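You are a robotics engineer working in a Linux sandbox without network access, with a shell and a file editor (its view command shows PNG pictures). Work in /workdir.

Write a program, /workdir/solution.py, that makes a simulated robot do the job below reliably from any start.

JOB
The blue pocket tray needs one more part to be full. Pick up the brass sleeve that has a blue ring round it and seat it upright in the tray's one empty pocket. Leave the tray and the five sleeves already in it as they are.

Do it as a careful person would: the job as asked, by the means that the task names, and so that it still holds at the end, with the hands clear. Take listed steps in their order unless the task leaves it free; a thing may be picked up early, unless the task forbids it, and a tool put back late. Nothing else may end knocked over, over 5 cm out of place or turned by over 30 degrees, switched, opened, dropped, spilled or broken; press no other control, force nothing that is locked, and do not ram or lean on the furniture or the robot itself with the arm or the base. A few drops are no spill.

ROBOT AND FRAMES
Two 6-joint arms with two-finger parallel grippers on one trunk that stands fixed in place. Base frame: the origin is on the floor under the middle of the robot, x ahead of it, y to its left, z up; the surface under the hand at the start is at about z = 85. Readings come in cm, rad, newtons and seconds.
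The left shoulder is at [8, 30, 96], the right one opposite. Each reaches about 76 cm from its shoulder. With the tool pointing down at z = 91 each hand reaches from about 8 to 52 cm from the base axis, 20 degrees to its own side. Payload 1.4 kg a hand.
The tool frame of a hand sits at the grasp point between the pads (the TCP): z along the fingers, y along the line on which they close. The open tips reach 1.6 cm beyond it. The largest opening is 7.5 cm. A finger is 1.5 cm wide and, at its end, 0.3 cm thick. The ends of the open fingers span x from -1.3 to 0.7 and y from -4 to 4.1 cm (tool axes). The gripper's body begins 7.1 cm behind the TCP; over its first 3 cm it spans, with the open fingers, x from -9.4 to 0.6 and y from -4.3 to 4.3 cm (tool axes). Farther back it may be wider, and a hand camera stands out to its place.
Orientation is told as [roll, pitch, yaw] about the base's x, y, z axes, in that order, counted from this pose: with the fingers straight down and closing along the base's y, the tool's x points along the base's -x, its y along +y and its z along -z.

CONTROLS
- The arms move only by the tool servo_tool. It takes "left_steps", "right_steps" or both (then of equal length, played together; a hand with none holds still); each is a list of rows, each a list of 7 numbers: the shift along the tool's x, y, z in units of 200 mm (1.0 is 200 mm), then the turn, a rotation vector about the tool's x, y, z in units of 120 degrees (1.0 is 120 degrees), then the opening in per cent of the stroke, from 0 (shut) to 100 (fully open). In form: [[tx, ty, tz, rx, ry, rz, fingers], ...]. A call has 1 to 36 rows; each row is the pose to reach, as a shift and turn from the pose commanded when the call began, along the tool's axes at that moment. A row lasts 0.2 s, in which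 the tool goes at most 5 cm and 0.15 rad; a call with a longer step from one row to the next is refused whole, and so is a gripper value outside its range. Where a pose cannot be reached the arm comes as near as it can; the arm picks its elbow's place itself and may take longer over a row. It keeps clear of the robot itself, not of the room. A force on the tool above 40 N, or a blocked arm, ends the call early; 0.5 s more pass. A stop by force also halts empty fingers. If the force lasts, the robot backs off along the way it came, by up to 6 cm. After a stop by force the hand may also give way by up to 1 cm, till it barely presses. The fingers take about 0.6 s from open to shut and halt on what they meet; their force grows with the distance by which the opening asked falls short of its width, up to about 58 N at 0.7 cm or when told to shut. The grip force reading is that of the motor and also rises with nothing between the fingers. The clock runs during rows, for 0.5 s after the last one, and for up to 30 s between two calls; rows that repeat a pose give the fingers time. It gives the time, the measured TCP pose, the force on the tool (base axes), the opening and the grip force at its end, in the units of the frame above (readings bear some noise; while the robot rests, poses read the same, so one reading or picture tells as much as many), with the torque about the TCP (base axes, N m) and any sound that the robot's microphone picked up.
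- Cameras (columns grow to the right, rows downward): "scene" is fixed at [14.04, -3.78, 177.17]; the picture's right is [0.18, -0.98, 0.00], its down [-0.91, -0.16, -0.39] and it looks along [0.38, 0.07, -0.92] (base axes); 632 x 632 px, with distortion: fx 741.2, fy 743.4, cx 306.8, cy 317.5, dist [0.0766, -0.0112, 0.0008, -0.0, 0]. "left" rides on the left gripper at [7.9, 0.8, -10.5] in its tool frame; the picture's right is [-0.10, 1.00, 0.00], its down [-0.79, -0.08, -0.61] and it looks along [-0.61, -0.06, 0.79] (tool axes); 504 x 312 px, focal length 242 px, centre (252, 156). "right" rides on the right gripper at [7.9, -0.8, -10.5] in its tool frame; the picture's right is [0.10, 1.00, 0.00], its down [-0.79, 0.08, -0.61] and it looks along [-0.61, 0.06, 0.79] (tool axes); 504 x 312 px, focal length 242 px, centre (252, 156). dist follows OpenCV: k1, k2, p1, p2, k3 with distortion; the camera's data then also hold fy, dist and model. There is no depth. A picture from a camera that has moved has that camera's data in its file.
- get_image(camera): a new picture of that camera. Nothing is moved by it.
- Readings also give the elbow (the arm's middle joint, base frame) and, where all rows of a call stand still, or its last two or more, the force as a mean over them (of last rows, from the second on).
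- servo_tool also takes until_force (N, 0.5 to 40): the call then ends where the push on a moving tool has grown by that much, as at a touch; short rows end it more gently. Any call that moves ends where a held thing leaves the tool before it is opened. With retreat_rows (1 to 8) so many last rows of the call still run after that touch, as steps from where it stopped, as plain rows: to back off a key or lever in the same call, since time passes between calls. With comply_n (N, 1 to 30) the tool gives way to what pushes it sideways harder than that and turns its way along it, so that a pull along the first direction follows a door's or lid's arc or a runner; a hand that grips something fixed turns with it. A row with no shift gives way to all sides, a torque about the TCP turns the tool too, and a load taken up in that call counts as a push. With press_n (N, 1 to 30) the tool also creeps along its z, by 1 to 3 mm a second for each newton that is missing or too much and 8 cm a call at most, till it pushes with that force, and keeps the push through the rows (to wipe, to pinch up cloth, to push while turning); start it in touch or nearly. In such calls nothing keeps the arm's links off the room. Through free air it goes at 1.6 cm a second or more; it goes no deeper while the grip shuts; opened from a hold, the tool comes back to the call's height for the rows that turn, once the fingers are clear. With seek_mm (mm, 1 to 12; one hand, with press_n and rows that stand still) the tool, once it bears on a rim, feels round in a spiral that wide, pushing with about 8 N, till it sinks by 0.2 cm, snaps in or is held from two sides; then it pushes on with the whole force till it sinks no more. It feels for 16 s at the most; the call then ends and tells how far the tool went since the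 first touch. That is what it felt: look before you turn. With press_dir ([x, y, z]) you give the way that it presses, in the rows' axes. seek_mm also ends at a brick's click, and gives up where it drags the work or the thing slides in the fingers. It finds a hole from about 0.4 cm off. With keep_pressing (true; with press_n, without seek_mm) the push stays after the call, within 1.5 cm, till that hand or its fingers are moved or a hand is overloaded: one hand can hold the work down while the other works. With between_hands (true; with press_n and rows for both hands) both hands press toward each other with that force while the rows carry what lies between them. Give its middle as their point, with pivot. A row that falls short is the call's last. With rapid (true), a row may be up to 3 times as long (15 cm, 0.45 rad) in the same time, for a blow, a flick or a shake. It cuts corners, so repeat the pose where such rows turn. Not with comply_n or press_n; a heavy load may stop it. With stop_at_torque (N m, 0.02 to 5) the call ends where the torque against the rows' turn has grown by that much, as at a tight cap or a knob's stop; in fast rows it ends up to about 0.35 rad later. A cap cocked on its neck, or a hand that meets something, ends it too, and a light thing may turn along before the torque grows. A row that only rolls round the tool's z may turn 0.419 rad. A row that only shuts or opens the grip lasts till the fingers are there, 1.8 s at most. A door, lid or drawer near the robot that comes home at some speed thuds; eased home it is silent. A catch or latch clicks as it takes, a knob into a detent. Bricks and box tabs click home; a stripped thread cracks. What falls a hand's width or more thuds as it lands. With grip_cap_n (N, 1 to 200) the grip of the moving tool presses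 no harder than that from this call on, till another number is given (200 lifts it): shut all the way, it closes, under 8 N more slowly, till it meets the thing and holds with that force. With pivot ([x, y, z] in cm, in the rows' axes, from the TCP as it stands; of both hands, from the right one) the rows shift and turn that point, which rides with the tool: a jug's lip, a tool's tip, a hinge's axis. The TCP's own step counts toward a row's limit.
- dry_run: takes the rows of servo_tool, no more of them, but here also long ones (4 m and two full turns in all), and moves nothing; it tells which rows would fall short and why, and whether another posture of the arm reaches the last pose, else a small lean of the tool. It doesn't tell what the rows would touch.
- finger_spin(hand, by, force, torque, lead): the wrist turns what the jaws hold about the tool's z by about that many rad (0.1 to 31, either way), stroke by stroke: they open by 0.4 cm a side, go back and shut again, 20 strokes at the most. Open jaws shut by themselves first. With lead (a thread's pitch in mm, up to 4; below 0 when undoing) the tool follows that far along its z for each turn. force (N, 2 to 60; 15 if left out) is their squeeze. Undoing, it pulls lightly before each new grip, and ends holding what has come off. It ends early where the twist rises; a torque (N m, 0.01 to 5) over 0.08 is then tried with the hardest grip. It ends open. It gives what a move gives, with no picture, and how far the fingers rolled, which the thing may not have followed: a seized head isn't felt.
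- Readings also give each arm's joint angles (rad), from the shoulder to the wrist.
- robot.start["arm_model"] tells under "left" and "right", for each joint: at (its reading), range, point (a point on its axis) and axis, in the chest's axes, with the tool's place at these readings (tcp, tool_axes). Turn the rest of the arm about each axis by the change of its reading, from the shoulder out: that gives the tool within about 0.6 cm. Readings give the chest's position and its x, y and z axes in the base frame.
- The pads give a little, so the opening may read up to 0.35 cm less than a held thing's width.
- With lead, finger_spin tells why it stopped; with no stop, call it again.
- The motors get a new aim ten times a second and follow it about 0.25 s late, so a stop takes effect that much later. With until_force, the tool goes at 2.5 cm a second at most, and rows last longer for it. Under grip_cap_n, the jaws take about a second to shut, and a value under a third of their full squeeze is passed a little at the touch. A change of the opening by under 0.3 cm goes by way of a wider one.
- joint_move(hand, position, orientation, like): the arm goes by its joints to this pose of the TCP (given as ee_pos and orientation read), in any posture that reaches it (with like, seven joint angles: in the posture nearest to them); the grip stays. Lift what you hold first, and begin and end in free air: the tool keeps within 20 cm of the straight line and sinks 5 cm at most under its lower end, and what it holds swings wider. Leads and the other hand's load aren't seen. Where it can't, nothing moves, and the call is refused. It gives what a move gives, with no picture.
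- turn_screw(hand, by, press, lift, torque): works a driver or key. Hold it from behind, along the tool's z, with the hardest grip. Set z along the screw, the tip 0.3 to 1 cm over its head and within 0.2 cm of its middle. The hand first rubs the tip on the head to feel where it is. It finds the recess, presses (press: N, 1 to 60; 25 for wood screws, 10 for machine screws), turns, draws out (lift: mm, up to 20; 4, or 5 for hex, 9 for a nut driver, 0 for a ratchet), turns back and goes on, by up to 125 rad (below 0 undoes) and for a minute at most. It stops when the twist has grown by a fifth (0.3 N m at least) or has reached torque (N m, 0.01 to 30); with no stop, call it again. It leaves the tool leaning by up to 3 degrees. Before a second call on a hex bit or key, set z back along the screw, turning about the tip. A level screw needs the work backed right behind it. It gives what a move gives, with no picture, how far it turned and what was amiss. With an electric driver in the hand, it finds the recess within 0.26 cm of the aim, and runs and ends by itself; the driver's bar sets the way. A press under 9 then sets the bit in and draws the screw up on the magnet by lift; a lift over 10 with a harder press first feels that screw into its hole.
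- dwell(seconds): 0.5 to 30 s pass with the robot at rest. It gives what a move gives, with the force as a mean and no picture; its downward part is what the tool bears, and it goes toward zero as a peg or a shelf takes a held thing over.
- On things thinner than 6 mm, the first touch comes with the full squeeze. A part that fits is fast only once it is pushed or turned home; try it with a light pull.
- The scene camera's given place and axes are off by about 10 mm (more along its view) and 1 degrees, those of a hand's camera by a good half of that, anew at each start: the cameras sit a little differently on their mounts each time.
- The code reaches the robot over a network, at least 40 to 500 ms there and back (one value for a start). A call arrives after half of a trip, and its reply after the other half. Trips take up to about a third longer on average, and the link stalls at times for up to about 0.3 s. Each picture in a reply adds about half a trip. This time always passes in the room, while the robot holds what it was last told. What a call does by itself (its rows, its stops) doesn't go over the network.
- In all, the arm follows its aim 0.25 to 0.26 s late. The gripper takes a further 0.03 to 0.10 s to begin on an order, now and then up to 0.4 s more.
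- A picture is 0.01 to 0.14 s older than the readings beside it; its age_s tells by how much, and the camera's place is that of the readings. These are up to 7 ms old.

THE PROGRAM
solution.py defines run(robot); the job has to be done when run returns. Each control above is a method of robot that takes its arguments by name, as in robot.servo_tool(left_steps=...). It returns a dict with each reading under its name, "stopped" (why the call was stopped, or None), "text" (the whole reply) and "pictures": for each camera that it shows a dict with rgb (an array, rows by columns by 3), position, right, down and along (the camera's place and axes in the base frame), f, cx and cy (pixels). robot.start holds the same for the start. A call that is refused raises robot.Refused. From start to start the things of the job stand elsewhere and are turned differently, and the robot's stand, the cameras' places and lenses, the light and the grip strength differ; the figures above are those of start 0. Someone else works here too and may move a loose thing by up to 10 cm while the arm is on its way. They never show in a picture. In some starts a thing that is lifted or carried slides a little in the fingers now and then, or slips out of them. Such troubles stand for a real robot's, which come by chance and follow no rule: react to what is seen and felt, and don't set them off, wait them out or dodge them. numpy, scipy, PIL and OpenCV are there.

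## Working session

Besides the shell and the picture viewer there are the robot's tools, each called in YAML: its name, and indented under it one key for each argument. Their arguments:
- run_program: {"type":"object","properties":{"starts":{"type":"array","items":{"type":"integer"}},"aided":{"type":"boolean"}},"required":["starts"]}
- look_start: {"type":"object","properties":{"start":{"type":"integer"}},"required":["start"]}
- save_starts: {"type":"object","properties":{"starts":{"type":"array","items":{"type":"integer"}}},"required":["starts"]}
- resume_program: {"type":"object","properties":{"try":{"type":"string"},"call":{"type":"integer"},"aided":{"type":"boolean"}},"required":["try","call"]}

Start 0 reads:
t: 0.0
left_ee_pos: [30.7, 30.19, 88.47]
left_orientation: [0.006, -0.009, 0.0]
left_contact_force: [1.1, -0.5, 0.0]
left_ft_torque: [0.01, 0.01, 0.0]
left_grip_width: 7.5
left_finger_force: 0.0
left_joint angles: [-0.003, 0.138, 0.0, 2.065, 0.932, 1.576, -0.003]
left_elbow: [11.6, 29.99, 122.21]
right_ee_pos: [39.38, -30.26, 88.44]
right_orientation: [-0.007, 0.014, 0.0]
right_contact_force: [-0.1, -0.5, -0.3]
right_ft_torque: [0.02, 0.02, -0.01]
right_grip_width: 7.5
right_finger_force: 0.1
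right_joint angles: [-0.003, 0.468, 0.0, 1.628, 1.058, 1.578, -0.005]
right_elbow: [19.9, -29.99, 119.6]
chest position: [0.01, 0.02, 96.0]
chest axes: [[1.0, 0.0, 0.0], [0.0, 1.0, 0.0], [0.0, 0.0, 1.0]]
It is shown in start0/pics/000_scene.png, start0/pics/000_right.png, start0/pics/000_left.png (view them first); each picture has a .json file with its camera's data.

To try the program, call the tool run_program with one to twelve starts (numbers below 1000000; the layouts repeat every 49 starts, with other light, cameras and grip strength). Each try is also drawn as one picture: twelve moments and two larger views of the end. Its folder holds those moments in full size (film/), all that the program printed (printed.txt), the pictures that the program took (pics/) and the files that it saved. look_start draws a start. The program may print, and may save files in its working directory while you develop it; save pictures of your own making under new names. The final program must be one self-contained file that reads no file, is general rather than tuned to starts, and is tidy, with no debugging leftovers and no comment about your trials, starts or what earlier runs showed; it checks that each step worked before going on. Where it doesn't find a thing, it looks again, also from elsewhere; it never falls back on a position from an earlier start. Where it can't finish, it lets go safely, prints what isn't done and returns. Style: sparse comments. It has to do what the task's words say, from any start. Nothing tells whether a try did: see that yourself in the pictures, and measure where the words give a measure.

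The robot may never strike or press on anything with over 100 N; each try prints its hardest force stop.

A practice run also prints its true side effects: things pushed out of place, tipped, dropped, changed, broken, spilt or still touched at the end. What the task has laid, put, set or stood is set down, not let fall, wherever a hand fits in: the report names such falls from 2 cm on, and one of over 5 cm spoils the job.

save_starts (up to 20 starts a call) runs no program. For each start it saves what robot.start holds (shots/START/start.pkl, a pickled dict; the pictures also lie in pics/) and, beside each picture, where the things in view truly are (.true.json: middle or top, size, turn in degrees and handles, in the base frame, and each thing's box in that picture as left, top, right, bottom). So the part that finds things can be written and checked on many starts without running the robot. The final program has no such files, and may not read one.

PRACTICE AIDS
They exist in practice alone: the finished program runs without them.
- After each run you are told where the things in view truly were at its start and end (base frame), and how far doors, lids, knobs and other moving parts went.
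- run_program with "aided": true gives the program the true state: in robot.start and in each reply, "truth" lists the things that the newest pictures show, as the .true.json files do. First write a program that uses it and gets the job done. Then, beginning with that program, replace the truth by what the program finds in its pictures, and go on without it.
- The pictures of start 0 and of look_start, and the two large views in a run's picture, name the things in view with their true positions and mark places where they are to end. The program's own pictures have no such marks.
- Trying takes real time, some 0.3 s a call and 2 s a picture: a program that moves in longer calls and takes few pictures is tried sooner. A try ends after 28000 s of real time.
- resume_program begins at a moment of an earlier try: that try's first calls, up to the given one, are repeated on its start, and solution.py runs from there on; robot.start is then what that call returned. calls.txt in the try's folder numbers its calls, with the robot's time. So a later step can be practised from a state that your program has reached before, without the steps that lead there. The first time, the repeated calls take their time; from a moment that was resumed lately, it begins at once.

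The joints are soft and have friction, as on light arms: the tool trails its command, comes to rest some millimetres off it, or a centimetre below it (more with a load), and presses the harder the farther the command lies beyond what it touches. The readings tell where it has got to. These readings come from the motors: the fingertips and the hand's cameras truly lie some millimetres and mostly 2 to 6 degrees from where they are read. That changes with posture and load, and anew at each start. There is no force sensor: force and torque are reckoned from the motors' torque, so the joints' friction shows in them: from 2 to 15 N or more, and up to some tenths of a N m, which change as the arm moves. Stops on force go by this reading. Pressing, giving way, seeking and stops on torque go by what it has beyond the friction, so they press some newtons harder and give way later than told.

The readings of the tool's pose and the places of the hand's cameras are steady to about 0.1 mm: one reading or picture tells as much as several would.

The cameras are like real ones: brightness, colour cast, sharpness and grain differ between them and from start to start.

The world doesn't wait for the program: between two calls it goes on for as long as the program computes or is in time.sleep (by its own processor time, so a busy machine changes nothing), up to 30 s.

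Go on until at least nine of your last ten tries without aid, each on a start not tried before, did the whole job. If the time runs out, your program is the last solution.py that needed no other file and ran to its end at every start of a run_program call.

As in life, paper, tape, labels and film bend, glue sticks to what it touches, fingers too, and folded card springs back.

```bash
cd /workdir; ls -laR . | head -50; cat start0/pics/*.json; nproc; free -g; python3 -c "import cv2, scipy, numpy, sys; print(cv2.__version__, scipy.__version__, numpy.__version__, sys.version)"
```

```text
.:
total 16
drwxr-xr-x  4 agent agent 4096 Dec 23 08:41 .
drwxr-xr-x 22 root  root  4096 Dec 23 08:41 ..
drwxr-xr-x  2 agent agent 4096 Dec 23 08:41 pics
drwxr-xr-x  3 agent agent 4096 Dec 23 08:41 start0

./pics:
total 8
drwxr-xr-x 2 agent agent 4096 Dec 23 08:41 .
drwxr-xr-x 4 agent agent 4096 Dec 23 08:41 ..

./start0:
total 12
drwxr-xr-x 3 agent agent 4096 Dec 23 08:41 .
drwxr-xr-x 4 agent agent 4096 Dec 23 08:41 ..
drwxr-xr-x 2 agent agent 4096 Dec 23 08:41 pics

./start0/pics:
total 1044
drwxr-xr-x 2 agent agent   4096 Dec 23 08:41 .
drwxr-xr-x 3 agent agent   4096 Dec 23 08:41 ..
-rw-r--r-- 1 agent agent    194 Jan  1  1970 000_left.json
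-rw-r--r-- 1 agent agent 212722 Jan  1  1970 000_left.png
-rw-r--r-- 1 agent agent    195 Jan  1  1970 000_right.json
-rw-r--r-- 1 agent agent 224366 Jan  1  1970 000_right.png
-rw-r--r-- 1 agent agent    272 Jan  1  1970 000_scene.json
-rw-r--r-- 1 agent agent 607979 Jan  1  1970 000_scene.png
{"position": [22.72, 30.9, 98.92], "right": [0.0958, 0.9954, 0.0066], "down": [0.7819, -0.0794, 0.6183], "along": [0.616, -0.0541, -0.7859], "f": 242.1, "cx": 252.0, "cy": 156.0, "age_s": 0.039}{"position": [31.53, -30.92, 99.03], "right": [-0.0998, 0.995, -0.0065], "down": [0.7947, 0.0837, 0.6013], "along": [0.5989, 0.0548, -0.799], "f": 242.1, "cx": 252.0, "cy": 156.0, "age_s": 0.038}{"position": [14.04, -3.78, 177.17], "right": [0.1751, -0.9846, 0.0], "down": [-0.9086, -0.1616, -0.3852], "along": [0.3792, 0.0674, -0.9229], "f": 741.2, "cx": 306.8, "cy": 317.5, "fy": 743.4, "dist": [0.0766, -0.0112, 0.0008, -0.0, 0], "model": "radial", "age_s": 0.071}2
               total        used        free      shared  buff/cache   available
Mem:               3           0           3           0           0           3
Swap:              0           0           0
4.12.0 1.16.1 2.3.5 3.13.15 (main, Aug  5 2026, 12:25:43) [GCC 15.3.0]
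```

View /workdir/start0/pics/000_scene.png

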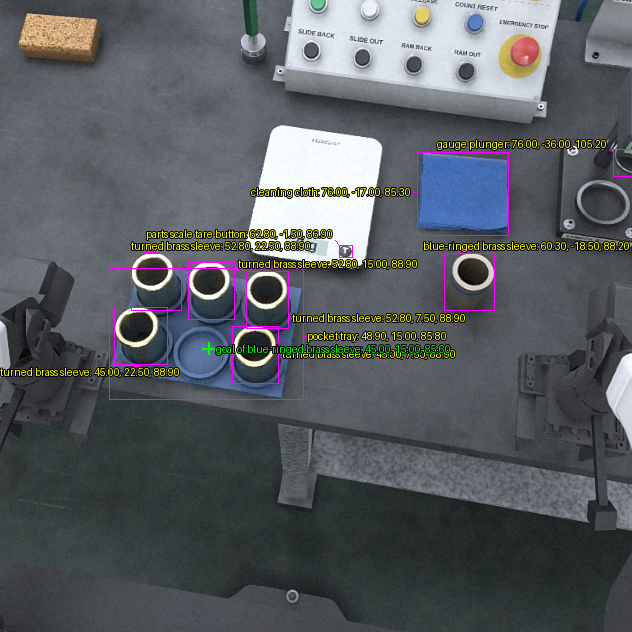

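View /workdir/start0/pics/000_right.png

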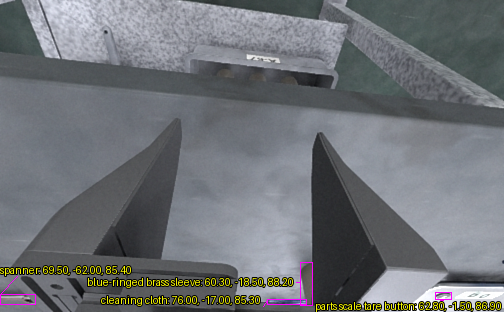

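View /workdir/start0/pics/000_left.png

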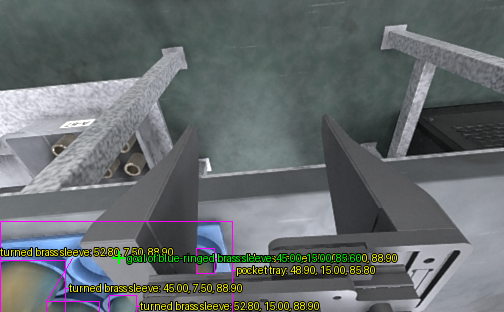

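save_starts:
  starts: [0,1,2,3,4,5,6,7,8,9,10,11,12,13,14,15,16,17,18,19]

```text
shots/0: start.pkl, pics/000_scene.true.json, pics/000_right.true.json, pics/000_left.true.json
shots/1: start.pkl, pics/000_scene.true.json, pics/000_right.true.json, pics/000_left.true.json
shots/2: start.pkl, pics/000_scene.true.json, pics/000_right.true.json, pics/000_left.true.json
shots/3: start.pkl, pics/000_scene.true.json, pics/000_right.true.json, pics/000_left.true.json
shots/4: start.pkl, pics/000_scene.true.json, pics/000_right.true.json, pics/000_left.true.json
shots/5: start.pkl, pics/000_scene.true.json, pics/000_right.true.json, pics/000_left.true.json
shots/6: start.pkl, pics/000_scene.true.json, pics/000_right.true.json, pics/000_left.true.json
shots/7: start.pkl, pics/000_scene.true.json, pics/000_right.true.json, pics/000_left.true.json
shots/8: start.pkl, pics/000_scene.true.json, pics/000_right.true.json, pics/000_left.true.json
shots/9: start.pkl, pics/000_scene.true.json, pics/000_right.true.json, pics/000_left.true.json
shots/10: start.pkl, pics/000_scene.true.json, pics/000_right.true.json, pics/000_left.true.json
shots/11: start.pkl, pics/000_scene.true.json, pics/000_right.true.json, pics/000_left.true.json
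shots/12: start.pkl, pics/000_scene.true.json, pics/000_right.true.json, pics/000_left.true.json
shots/13: start.pkl, pics/000_scene.true.json, pics/000_right.true.json, pics/000_left.true.json
shots/14: start.pkl, pics/000_scene.true.json, pics/000_right.true.json, pics/000_left.true.json
shots/15: start.pkl, pics/000_scene.true.json, pics/000_right.true.json, pics/000_left.true.json
shots/16: start.pkl, pics/000_scene.true.json, pics/000_right.true.json, pics/000_left.true.json
shots/17: start.pkl, pics/000_scene.true.json, pics/000_right.true.json, pics/000_left.true.json
shots/18: start.pkl, pics/000_scene.true.json, pics/000_right.true.json, pics/000_left.true.json
shots/19: start.pkl, pics/000_scene.true.json, pics/000_right.true.json, pics/000_left.true.json
```

look_start:
  start: 1

```text
t: 0.0
left_ee_pos: [39.79, 30.31, 88.6]
left_orientation: [0.005, -0.003, 0.0]
left_contact_force: [-0.1, 0.1, 0.7]
left_ft_torque: [0.02, -0.03, 0.01]
left_grip_width: 7.49
left_finger_force: 0.0
left_joint angles: [-0.005, 0.464, 0.0, 1.625, 1.047, 1.576, -0.005]
left_elbow: [19.8, 30.09, 119.59]
right_ee_pos: [39.71, -29.96, 88.51]
right_orientation: [-0.005, -0.002, 0.009]
right_contact_force: [0.0, 0.2, -1.3]
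right_ft_torque: [-0.02, 0.03, -0.01]
right_grip_width: 7.49
right_finger_force: 0.0
right_joint angles: [0.005, 0.466, 0.0, 1.628, 1.047, 1.576, -0.005]
right_elbow: [19.8, -29.92, 119.6]
chest position: [0.0, -0.01, 96.0]
chest axes: [[1.0, 0.0, 0.0], [0.0, 1.0, 0.0], [0.0, 0.0, 1.0]]
pictures: runs/002_start1/pics/000_scene.png, runs/002_start1/pics/000_right.png, runs/002_start1/pics/000_left.png
```

```bash
cd /workdir; ls shots/0 shots/0/pics; cat shots/0/pics/000_scene.true.json; echo; python3 -c "
import pickle
d=pickle.load(open('shots/0/start.pkl','rb'))
for k,v in d.items():
    if k=='pictures':
        for c,p in v.items(): print(c,{a:(b if a!='rgb' else b.shape) for a,b in p.items()})
    else: print(k,repr(v))
"
```

```text
shots/0:
pics
start.pkl

shots/0/pics:
000_left.json
000_left.png
000_left.true.json
000_right.json
000_right.png
000_right.true.json
000_scene.json
000_scene.png
000_scene.true.json
{"time_s": 0.0, "things": [{"name": "blue-ringed brass sleeve", "centre": [60.3, -18.5, 88.2], "size": [5.3, 5.3, 6.4], "yaw": -56.0, "tilt": 0, "foot_top_z": [85.0, 91.3], "box": [444, 253, 494, 310]}, {"name": "front middle pocket", "top": [45.0, 15.0, 85.6], "size": [5.9, 5.9], "yaw": -90.0}, {"name": "turned brass sleeve", "centre": [45.0, 22.5, 88.9], "size": [5.3, 5.3, 6.7], "yaw": -90.0, "tilt": 0, "foot_top_z": [85.6, 92.3], "box": [114, 307, 167, 364]}, {"name": "turned brass sleeve", "centre": [52.8, 22.5, 88.9], "size": [5.3, 5.3, 6.7], "yaw": -74.0, "tilt": 0, "foot_top_z": [85.6, 92.3], "box": [131, 253, 181, 310]}, {"name": "pocket tray", "centre": [48.9, 15.0, 85.8], "size": [23.0, 16.0, 1.6], "yaw": -90.0, "tilt": 0, "foot_top_z": [85.0, 86.6], "box": [109, 268, 303, 399]}, {"name": "turned brass sleeve", "centre": [52.8, 15.0, 88.9], "size":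 [5.3, 5.3, 6.7], "yaw": -90.0, "tilt": 0, "foot_top_z": [85.6, 92.3], "box": [188, 262, 234, 319]}, {"name": "turned brass sleeve", "centre": [45.0, 7.5, 88.9], "size": [5.3, 5.3, 6.7], "yaw": -90.0, "tilt": 0, "foot_top_z": [85.6, 92.3], "box": [232, 326, 278, 383]}, {"name": "turned brass sleeve", "centre": [52.8, 7.5, 88.9], "size": [5.3, 5.3, 6.7], "yaw": -27.0, "tilt": 0, "foot_top_z": [85.6, 92.3], "box": [246, 271, 288, 328]}, {"name": "parts scale tare button", "centre": [62.8, -1.5, 86.9], "handles": [[62.8, -1.5, 87.1]], "moves": "slides", "axis": [0.0, 0.0, -1.0], "now": -0.0, "shut_open": [0.0, 0.2], "box": [339, 245, 352, 257]}, {"name": "cleaning cloth", "centre": [76.0, -17.0, 85.3], "corners": [[82.7, -22.9, 85.2], [81.9, -10.4, 85.1], [69.3, -11.1, 85.1], [70.3, -23.6, 85.1]], "top_z": 86.9, "own_corners": [[69.3, -11.1, 85.1], [69.2, -11.7, 85.3], [69.6, -11.6, 85.4], [69.9, -11.2, 85.6]], "lies_open": 0.27, "box": [417, 152, 508, 235]}, {"name": "gauge plunger", "centre": [76.0, -36.0, 105.2], "handles": [[76.0, -36.0, 112.1]], "moves": "slides", "axis": [0.0, 0.0, -1.0], "now": -0.0, "shut_open": [0.0, 5.2], "box": [613, 149, 635, 176]}, {"name": "spanner", "centre": [69.5, -62.0, 85.4], "size": [17.4, 3.0, 0.9], "yaw": -86.0, "tilt": 1, "foot_top_z": [84.8, 85.9], "handles": [[69.4, -62.1, 85.4]]}]}
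stopped None
text 't: 0.0\nleft_ee_pos: [30.7, 30.19, 88.47]\nleft_orientation: [0.006, -0.009, 0.0]\nleft_contact_force: [1.1, -0.5, 0.0]\nleft_ft_torque: [0.01, 0.01, 0.0]\nleft_grip_width: 7.5\nleft_finger_force: 0.0\nleft_joint angles: [-0.003, 0.138, 0.0, 2.065, 0.932, 1.576, -0.003]\nleft_elbow: [11.6, 29.99, 122.21]\nright_ee_pos: [39.38, -30.26, 88.44]\nright_orientation: [-0.007, 0.014, 0.0]\nright_contact_force: [-0.1, -0.5, -0.3]\nright_ft_torque: [0.02, 0.02, -0.01]\nright_grip_width: 7.5\nright_finger_force: 0.1\nright_joint angles: [-0.003, 0.468, 0.0, 1.628, 1.058, 1.578, -0.005]\nright_elbow: [19.9, -29.99, 119.6]\nchest position: [0.01, 0.02, 96.0]\nchest axes: [[1.0, 0.0, 0.0], [0.0, 1.0, 0.0], [0.0, 0.0, 1.0]]'
t 0.0
left_ee_pos [30.7, 30.19, 88.47]
left_orientation [0.006, -0.009, 0.0]
left_contact_force [1.1, -0.5, 0.0]
left_ft_torque [0.01, 0.01, 0.0]
left_grip_width 7.5
left_finger_force 0.0
left_joint angles [-0.003, 0.138, 0.0, 2.065, 0.932, 1.576, -0.003]
left_elbow [11.6, 29.99, 122.21]
right_ee_pos [39.38, -30.26, 88.44]
right_orientation [-0.007, 0.014, 0.0]
right_contact_force [-0.1, -0.5, -0.3]
right_ft_torque [0.02, 0.02, -0.01]
right_grip_width 7.5
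right_finger_force 0.1
right_joint angles [-0.003, 0.468, 0.0, 1.628, 1.058, 1.578, -0.005]
right_elbow [19.9, -29.99, 119.6]
chest position [0.01, 0.02, 96.0]
chest axes [[1.0, 0.0, 0.0], [0.0, 1.0, 0.0], [0.0, 0.0, 1.0]]
scene {'position': array([ 14.04,  -3.78, 177.17]), 'right': array([ 0.1751, -0.9846,  0.    ]), 'down': array([-0.9086, -0.1616, -0.3852]), 'along': array([ 0.3792,  0.0674, -0.9229]), 'f': 741.2, 'cx': 306.8, 'cy': 317.5, 'fy': 743.4, 'dist': array([ 0.0766, -0.0112,  0.0008, -0.    ,  0.    ]), 'model': 'radial', 'age_s': 0.071, 'rgb': (632, 632, 3)}
right {'position': array([ 31.53, -30.92,  99.03]), 'right': array([-0.0998,  0.995 , -0.0065]), 'down': array([0.7947, 0.0837, 0.6013]), 'along': array([ 0.5989,  0.0548, -0.799 ]), 'f': 242.1, 'cx': 252.0, 'cy': 156.0, 'age_s': 0.038, 'rgb': (312, 504, 3)}
left {'position': array([22.72, 30.9 , 98.92]), 'right': array([0.0958, 0.9954, 0.0066]), 'down': array([ 0.7819, -0.0794,  0.6183]), 'along': array([ 0.616 , -0.0541, -0.7859]), 'f': 242.1, 'cx': 252.0, 'cy': 156.0, 'age_s': 0.039, 'rgb': (312, 504, 3)}
arm_model {'left': {'at': [-0.00384, 0.13701, 0.0, 2.06507, 0.93131, 1.57656, -0.00332], 'range': [[-2.58309, 3.01942], [-1.53589, 2.05949], [0.0, 0.0], [0.03491, 3.05433], [-1.53589, 1.53589], [0.03491, 3.10669], [-2.05949, 2.05949]], 'point': [[6.0, 30.0, -4.09], [8.0, 30.01, 0.0], [8.0, 30.01, 0.0], [11.61, 30.02, 26.15], [34.93, 30.11, 16.54], [38.94, 30.13, 9.17], [35.01, 30.13, 5.61]], 'axis': [[0.0, 0.0, -1.0], [-0.0039, 1.0, 0.0], [0.0, 0.0, 0.0], [-0.0039, 1.0, 0.0], [-0.0039, 1.0, 0.0], [1.0, 0.0039, 0.0081], [-0.0081, -0.0057, 1.0]], 'slides': [False, False, False, False, False, False, False], 'tcp': [30.72, 30.21, -7.53], 'tool_axes': [[-1.0, -0.0006, -0.0081], [-0.0007, 1.0, 0.0057], [0.0081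, 0.0057, -1.0]]}, 'right': {'at': [-0.00349, 0.46862, 0.0, 1.62909, 1.05749, 1.57848, -0.00436], 'range': [[-2.58309, 3.01942], [-1.53589, 2.05949], [0.0, 0.0], [0.03491, 3.05433], [-1.53589, 1.53589], [0.03491, 3.10669], [-2.05949, 2.05949]], 'point': [[6.0, -30.0, -4.09], [8.0, -30.0, 0.0], [8.0, -30.0, 0.0], [19.92, -30.05, 23.55], [44.12, -30.13, 16.42], [47.97, -30.15, 8.97], [43.97, -30.16, 5.49]], 'axis': [[0.0, 0.0, 1.0], [0.0036, 1.0, 0.0], [0.0, 0.0, 0.0], [0.0036, 1.0, 0.0], [0.0036, 1.0, 0.0], [-0.9999, 0.0036, 0.0135], [-0.0136, -0.0077, -0.9999]], 'slides': [False, False, False, False, False, False, False], 'tcp': [39.39, -30.27, -7.55], 'tool_axes': [[-0.9999, -0.0009, 0.0136], [-0.001, 1.0, -0.0077], [-0.0136, -0.0077, -0.9999]]}}
```

save_starts:
  starts: [20,21,22,23,24,25,26,27,28,29,30,31,32,33,34,35,36,37,38,39]

```text
shots/20: start.pkl, pics/000_scene.true.json, pics/000_right.true.json, pics/000_left.true.json
shots/21: start.pkl, pics/000_scene.true.json, pics/000_right.true.json, pics/000_left.true.json
shots/22: start.pkl, pics/000_scene.true.json, pics/000_right.true.json, pics/000_left.true.json
shots/23: start.pkl, pics/000_scene.true.json, pics/000_right.true.json, pics/000_left.true.json
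shots/24: start.pkl, pics/000_scene.true.json, pics/000_right.true.json, pics/000_left.true.json
shots/25: start.pkl, pics/000_scene.true.json, pics/000_right.true.json, pics/000_left.true.json
shots/26: start.pkl, pics/000_scene.true.json, pics/000_right.true.json, pics/000_left.true.json
shots/27: start.pkl, pics/000_scene.true.json, pics/000_right.true.json, pics/000_left.true.json
shots/28: start.pkl, pics/000_scene.true.json, pics/000_right.true.json, pics/000_left.true.json
shots/29: start.pkl, pics/000_scene.true.json, pics/000_right.true.json, pics/000_left.true.json
shots/30: start.pkl, pics/000_scene.true.json, pics/000_right.true.json, pics/000_left.true.json
shots/31: start.pkl, pics/000_scene.true.json, pics/000_right.true.json, pics/000_left.true.json
shots/32: start.pkl, pics/000_scene.true.json, pics/000_right.true.json, pics/000_left.true.json
shots/33: start.pkl, pics/000_scene.true.json, pics/000_right.true.json, pics/000_left.true.json
shots/34: start.pkl, pics/000_scene.true.json, pics/000_right.true.json, pics/000_left.true.json
shots/35: start.pkl, pics/000_scene.true.json, pics/000_right.true.json, pics/000_left.true.json
shots/36: start.pkl, pics/000_scene.true.json, pics/000_right.true.json, pics/000_left.true.json
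shots/37: start.pkl, pics/000_scene.true.json, pics/000_right.true.json, pics/000_left.true.json
shots/38: start.pkl, pics/000_scene.true.json, pics/000_right.true.json, pics/000_left.true.json
shots/39: start.pkl, pics/000_scene.true.json, pics/000_right.true.json, pics/000_left.true.json
```

```bash
cd /workdir; mkdir -p dev; cat > dev/list.py <<'E'
import json,pickle,glob,numpy as np
for s in sorted(int(p.split('/')[1]) for p in glob.glob('shots/*')):
    t=json.load(open(f'shots/{s}/pics/000_scene.true.json'))['things']
    d=pickle.load(open(f'shots/{s}/start.pkl','rb'))
    g=lambda n:[x for x in t if n in x['name']]
    sl=g('blue-ringed'); tr=g('pocket tray'); po=[x for x in t if x['name'].endswith('pocket')]
    sc=d['pictures']['scene']
    print(s,[(x['centre'],x['size'],x['foot_top_z']) for x in sl],[(x['centre'],x['yaw'],x['size']) for x in tr],[(x['name'],x['top'],x['size']) for x in po],d['left_ee_pos'],d['right_ee_pos'],sc['position'],sc['f'])
E
python3 dev/list.py
python3 - <<'E'
import pickle,numpy as np
from PIL import Image
for k in range(4):
    ims=[pickle.load(open(f'/workdir/shots/{s}/start.pkl','rb'))['pictures']['scene']['rgb'] for s in range(k*9,k*9+9)]
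    ims=[np.array(Image.fromarray(i).resize((632,632))) for i in ims]
    Image.fromarray(np.vstack([np.hstack(ims[i*3:i*3+3]) for i in range(3)])).save(f'/workdir/dev/m{k}.png')
E
```

```text
0 [([60.3, -18.5, 88.2], [5.3, 5.3, 6.4], [85.0, 91.3])] [([48.9, 15.0, 85.8], -90.0, [23.0, 16.0, 1.6])] [('front middle pocket', [45.0, 15.0, 85.6], [5.9, 5.9])] [30.7, 30.19, 88.47] [39.38, -30.26, 88.44] [ 14.04  -3.78 177.17] 741.2
1 [([58.0, 3.7, 88.2], [5.3, 5.3, 6.4], [85.0, 91.3])] [([59.0, 22.9, 85.8], -90.0, [23.0, 16.0, 1.6])] [('front middle pocket', [55.1, 22.9, 85.6], [5.9, 5.9])] [39.79, 30.31, 88.6] [39.71, -29.96, 88.51] [ 25.7    3.02 178.15] 741.8
2 [([75.3, -0.8, 88.2], [5.3, 5.3, 6.4], [85.0, 91.3])] [([64.0, 27.9, 85.8], -90.0, [23.0, 16.0, 1.6])] [('front middle pocket', [60.1, 27.9, 85.6], [5.9, 5.9])] [39.59, 30.28, 88.78] [39.82, -30.06, 88.53] [ 47.73   5.62 184.09] 852.9
3 [([64.9, 2.4, 88.2], [5.3, 5.3, 6.4], [85.0, 91.3])] [([59.0, 20.1, 85.8], -90.0, [23.0, 16.0, 1.6])] [('front middle pocket', [55.1, 20.1, 85.6], [5.9, 5.9])] [39.71, 30.27, 88.57] [39.81, -29.76, 88.43] [ 19.63   4.18 175.57] 749.6
4 [([57.9, -19.8, 88.2], [5.3, 5.3, 6.4], [85.0, 91.3])] [([59.0, 15.4, 85.8], -90.0, [23.0, 16.0, 1.6])] [('front middle pocket', [55.1, 15.4, 85.6], [5.9, 5.9])] [39.81, 30.19, 88.83] [39.63, -29.97, 88.63] [ 27.55   5.47 178.44] 789.6
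5 [([66.9, -11.7, 88.2], [5.3, 5.3, 6.4], [85.0, 91.3])] [([55.8, 15.0, 85.8], -90.0, [23.0, 16.0, 1.6])] [('front middle pocket', [51.9, 15.0, 85.6], [5.9, 5.9])] [39.71, 30.05, 88.56] [39.33, -30.02, 88.43] [ 57.93 -11.49 180.2 ] 756.2
6 [([67.8, -2.8, 88.2], [5.3, 5.3, 6.4], [85.0, 91.3])] [([59.0, 21.9, 85.8], -90.0, [23.0, 16.0, 1.6])] [('front middle pocket', [55.1, 21.9, 85.6], [5.9, 5.9])] [39.71, 29.74, 88.55] [39.8, -30.23, 88.44] [ 77.66 -13.91 175.9 ] 822.4
7 [([66.9, -0.5, 88.2], [5.3, 5.3, 6.4], [85.0, 91.3])] [([64.0, 24.5, 85.8], -90.0, [23.0, 16.0, 1.6])] [('front middle pocket', [60.1, 24.5, 85.6], [5.9, 5.9])] [39.84, 30.26, 88.63] [39.85, -30.09, 88.46] [ 27.35  -3.53 178.52] 760.5
8 [([53.1, -13.3, 88.2], [5.3, 5.3, 6.4], [85.0, 91.3])] [([59.0, 19.6, 85.8], -90.0, [23.0, 16.0, 1.6])] [('front middle pocket', [55.1, 19.6, 85.6], [5.9, 5.9])] [39.8, 30.11, 88.5] [39.79, -29.94, 88.28] [ 27.23  -6.6  178.38] 839.5
9 [([46.9, 4.8, 88.2], [5.3, 5.3, 6.4], [85.0, 91.3])] [([54.0, 29.9, 85.8], -90.0, [23.0, 16.0, 1.6])] [('front middle pocket', [50.1, 29.9, 85.6], [5.9, 5.9])] [39.94, 29.99, 88.56] [39.76, -29.9, 88.42] [ 50.77  -0.43 218.17] 852.9
10 [([61.1, -2.3, 88.2], [5.3, 5.3, 6.4], [85.0, 91.3])] [([55.4, 20.0, 85.8], -90.0, [23.0, 16.0, 1.6])] [('front middle pocket', [51.5, 20.0, 85.6], [5.9, 5.9])] [39.67, 29.88, 88.55] [39.49, -29.99, 88.41] [ 25.6   -4.03 177.99] 776.5
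11 [([60.8, -3.4, 88.2], [5.3, 5.3, 6.4], [85.0, 91.3])] [([64.0, 21.2, 85.8], -90.0, [23.0, 16.0, 1.6])] [('front middle pocket', [60.1, 21.2, 85.6], [5.9, 5.9])] [39.79, 30.04, 88.61] [39.39, -30.01, 88.48] [ 29.96  10.56 178.54] 739.1
12 [([56.3, 4.7, 88.2], [5.3, 5.3, 6.4], [85.0, 91.3])] [([59.0, 28.8, 85.8], -90.0, [23.0, 16.0, 1.6])] [('front middle pocket', [55.1, 28.8, 85.6], [5.9, 5.9])] [39.68, 30.12, 88.42] [39.66, -30.11, 88.41] [ 28.18   6.87 180.95] 680.5
13 [([66.0, 0.6, 88.2], [5.3, 5.3, 6.4], [85.0, 91.3])] [([59.0, 30.3, 85.8], -90.0, [23.0, 16.0, 1.6])] [('front middle pocket', [55.1, 30.3, 85.6], [5.9, 5.9])] [39.77, 29.71, 88.55] [39.74, -29.73, 88.42] [ 33.3  -13.65 179.74] 602.7
14 [([52.7, 7.2, 88.2], [5.3, 5.3, 6.4], [85.0, 91.3])] [([59.0, 29.3, 85.8], -90.0, [23.0, 16.0, 1.6])] [('front middle pocket', [55.1, 29.3, 85.6], [5.9, 5.9])] [39.87, 30.05, 88.71] [39.8, -30.0, 88.58] [ 51.04 -21.12 180.05] 852.9
15 [([48.1, -13.8, 88.2], [5.3, 5.3, 6.4], [85.0, 91.3])] [([45.4, 15.0, 85.8], -90.0, [23.0, 16.0, 1.6])] [('front middle pocket', [41.5, 15.0, 85.6], [5.9, 5.9])] [30.81, 30.26, 88.6] [39.86, -29.94, 88.44] [ 10.35   7.59 176.58] 822.9
16 [([71.8, -11.4, 88.2], [5.3, 5.3, 6.4], [85.0, 91.3])] [([60.4, 15.0, 85.8], -90.0, [23.0, 16.0, 1.6])] [('front middle pocket', [56.5, 15.0, 85.6], [5.9, 5.9])] [39.63, 30.19, 88.49] [39.66, -30.29, 88.45] [ 14.46   6.88 211.19] 852.9
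17 [([61.2, -11.3, 88.2], [5.3, 5.3, 6.4], [85.0, 91.3])] [([59.0, 14.7, 85.8], -90.0, [23.0, 16.0, 1.6])] [('front middle pocket', [55.1, 14.7, 85.6], [5.9, 5.9])] [39.39, 30.04, 89.21] [39.69, -30.21, 88.43] [ 21.06   9.15 176.07] 801.1
18 [([65.9, -3.1, 88.2], [5.3, 5.3, 6.4], [85.0, 91.3])] [([59.0, 22.2, 85.8], -90.0, [23.0, 16.0, 1.6])] [('front middle pocket', [55.1, 22.2, 85.6], [5.9, 5.9])] [39.78, 30.1, 88.56] [39.75, -30.03, 88.46] [ 18.64  -4.04 175.18] 741.6
19 [([66.8, 2.0, 88.2], [5.3, 5.3, 6.4], [85.0, 91.3])] [([64.0, 19.8, 85.8], -90.0, [23.0, 16.0, 1.6])] [('front middle pocket', [60.1, 19.8, 85.6], [5.9, 5.9])] [39.84, 29.98, 88.56] [39.64, -30.3, 88.44] [ 16.61  -2.78 211.93] 852.9
20 [([58.7, 3.2, 88.2], [5.3, 5.3, 6.4], [85.0, 91.3])] [([59.0, 31.0, 85.8], -90.0, [23.0, 16.0, 1.6])] [('front middle pocket', [55.1, 31.0, 85.6], [5.9, 5.9])] [39.71, 29.91, 88.51] [39.7, -29.84, 88.45] [ 73.13  -1.77 179.08] 852.9
21 [([61.2, -1.5, 88.2], [5.3, 5.3, 6.4], [85.0, 91.3])] [([59.0, 27.0, 85.8], -90.0, [23.0, 16.0, 1.6])] [('front middle pocket', [55.1, 27.0, 85.6], [5.9, 5.9])] [39.97, 29.78, 88.5] [39.7, -29.74, 88.41] [ 74.09  11.17 176.22] 791.2
22 [([51.9, -3.1, 88.2], [5.3, 5.3, 6.4], [85.0, 91.3])] [([59.0, 24.2, 85.8], -90.0, [23.0, 16.0, 1.6])] [('front middle pocket', [55.1, 24.2, 85.6], [5.9, 5.9])] [39.71, 30.27, 88.52] [39.88, -30.05, 88.44] [ 17.19  -2.12 176.14] 754.1
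23 [([69.9, -5.3, 88.2], [5.3, 5.3, 6.4], [85.0, 91.3])] [([59.0, 21.6, 85.8], -90.0, [23.0, 16.0, 1.6])] [('front middle pocket', [55.1, 21.6, 85.6], [5.9, 5.9])] [39.74, 30.1, 88.46] [39.71, -29.95, 88.42] [ 22.1   -4.65 176.46] 753.1
24 [([52.3, -15.5, 88.2], [5.3, 5.3, 6.4], [85.0, 91.3])] [([56.0, 15.0, 85.8], -90.0, [23.0, 16.0, 1.6])] [('front middle pocket', [52.1, 15.0, 85.6], [5.9, 5.9])] [39.77, 29.98, 88.59] [39.38, -30.03, 88.5] [ 15.43  15.15 174.11] 824.1
25 [([59.0, -15.1, 88.2], [5.3, 5.3, 6.4], [85.0, 91.3])] [([59.0, 18.8, 85.8], -90.0, [23.0, 16.0, 1.6])] [('front middle pocket', [55.1, 18.8, 85.6], [5.9, 5.9])] [39.78, 30.0, 88.46] [39.78, -30.06, 88.43] [ 25.6   5.4 177.9] 789.6
26 [([76.1, 6.6, 88.2], [5.3, 5.3, 6.4], [85.0, 91.3])] [([59.0, 34.0, 85.8], -90.0, [23.0, 16.0, 1.6])] [('front middle pocket', [55.1, 34.0, 85.6], [5.9, 5.9])] [39.71, 30.27, 88.58] [39.7, -30.25, 88.44] [ 52.6  -20.66 183.06] 838.2
27 [([60.1, -6.7, 88.2], [5.3, 5.3, 6.4], [85.0, 91.3])] [([64.0, 16.8, 85.8], -90.0, [23.0, 16.0, 1.6])] [('front middle pocket', [60.1, 16.8, 85.6], [5.9, 5.9])] [39.66, 29.94, 88.51] [39.79, -29.96, 88.44] [ 21.88  -5.91 212.94] 852.9
28 [([52.3, 7.7, 88.2], [5.3, 5.3, 6.4], [85.0, 91.3])] [([54.0, 25.6, 85.8], -90.0, [23.0, 16.0, 1.6])] [('front middle pocket', [50.1, 25.6, 85.6], [5.9, 5.9])] [39.54, 30.08, 88.63] [39.78, -30.11, 88.43] [ 26.87  -9.76 178.9 ] 773.4
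29 [([56.2, 11.1, 88.2], [5.3, 5.3, 6.4], [85.0, 91.3])] [([59.0, 34.0, 85.8], -90.0, [23.0, 16.0, 1.6])] [('front middle pocket', [55.1, 34.0, 85.6], [5.9, 5.9])] [39.82, 29.97, 88.54] [39.7, -29.96, 88.46] [ 59.76 -24.28 179.01] 852.9
30 [([64.6, 1.5, 88.2], [5.3, 5.3, 6.4], [85.0, 91.3])] [([59.0, 30.0, 85.8], -90.0, [23.0, 16.0, 1.6])] [('front middle pocket', [55.1, 30.0, 85.6], [5.9, 5.9])] [39.77, 30.14, 88.49] [39.66, -29.87, 88.44] [ 60.88 -20.52 178.93] 852.9
31 [([55.9, -7.4, 88.2], [5.3, 5.3, 6.4], [85.0, 91.3])] [([54.0, 27.8, 85.8], -90.0, [23.0, 16.0, 1.6])] [('front middle pocket', [50.1, 27.8, 85.6], [5.9, 5.9])] [39.71, 30.29, 88.56] [39.79, -30.26, 88.46] [ 32.45  -1.45 181.8 ] 741.9
32 [([58.0, -7.5, 88.2], [5.3, 5.3, 6.4], [85.0, 91.3])] [([54.0, 25.0, 85.8], -90.0, [23.0, 16.0, 1.6])] [('front middle pocket', [50.1, 25.0, 85.6], [5.9, 5.9])] [39.43, 30.12, 88.69] [39.79, -30.3, 88.47] [ 48.88 -20.66 177.71] 852.9
33 [([51.8, 4.4, 88.2], [5.3, 5.3, 6.4], [85.0, 91.3])] [([59.0, 30.3, 85.8], -90.0, [23.0, 16.0, 1.6])] [('front middle pocket', [55.1, 30.3, 85.6], [5.9, 5.9])] [39.88, 29.93, 88.47] [39.87, -30.23, 88.39] [ 34.8  -19.71 180.95] 603.6
34 [([70.6, -15.4, 88.2], [5.3, 5.3, 6.4], [85.0, 91.3])] [([59.0, 18.8, 85.8], -90.0, [23.0, 16.0, 1.6])] [('front middle pocket', [55.1, 18.8, 85.6], [5.9, 5.9])] [39.78, 29.98, 88.5] [39.38, -30.0, 88.43] [  9.18  10.17 208.65] 852.9
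35 [([76.1, 1.8, 88.2], [5.3, 5.3, 6.4], [85.0, 91.3])] [([64.0, 26.9, 85.8], -90.0, [23.0, 16.0, 1.6])] [('front middle pocket', [60.1, 26.9, 85.6], [5.9, 5.9])] [39.79, 29.93, 88.56] [39.94, -30.15, 88.45] [ 51.2   14.57 183.12] 752.1
36 [([44.6, 3.1, 88.2], [5.3, 5.3, 6.4], [85.0, 91.3])] [([54.0, 20.0, 85.8], -90.0, [23.0, 16.0, 1.6])] [('front middle pocket', [50.1, 20.0, 85.6], [5.9, 5.9])] [39.71, 29.73, 88.64] [39.46, -29.75, 88.48] [ 18.06  -2.09 177.73] 783.0
37 [([49.5, 6.5, 88.2], [5.3, 5.3, 6.4], [85.0, 91.3])] [([59.0, 27.2, 85.8], -90.0, [23.0, 16.0, 1.6])] [('front middle pocket', [55.1, 27.2, 85.6], [5.9, 5.9])] [39.38, 30.01, 89.09] [39.9, -30.06, 88.41] [ 31.74  10.07 181.88] 613.3
38 [([70.0, -14.0, 88.2], [5.3, 5.3, 6.4], [85.0, 91.3])] [([64.0, 11.6, 85.8], -90.0, [23.0, 16.0, 1.6])] [('front middle pocket', [60.1, 11.6, 85.6], [5.9, 5.9])] [39.55, 29.76, 88.81] [39.73, -29.98, 88.44] [ 26.25  -4.28 177.89] 767.9
39 [([49.7, 3.0, 88.2], [5.3, 5.3, 6.4], [85.0, 91.3])] [([54.0, 22.6, 85.8], -90.0, [23.0, 16.0, 1.6])] [('front middle pocket', [50.1, 22.6, 85.6], [5.9, 5.9])] [39.78, 29.99, 88.5] [39.63, -30.07, 88.41] [ 24.77   4.33 178.75] 741.2
```

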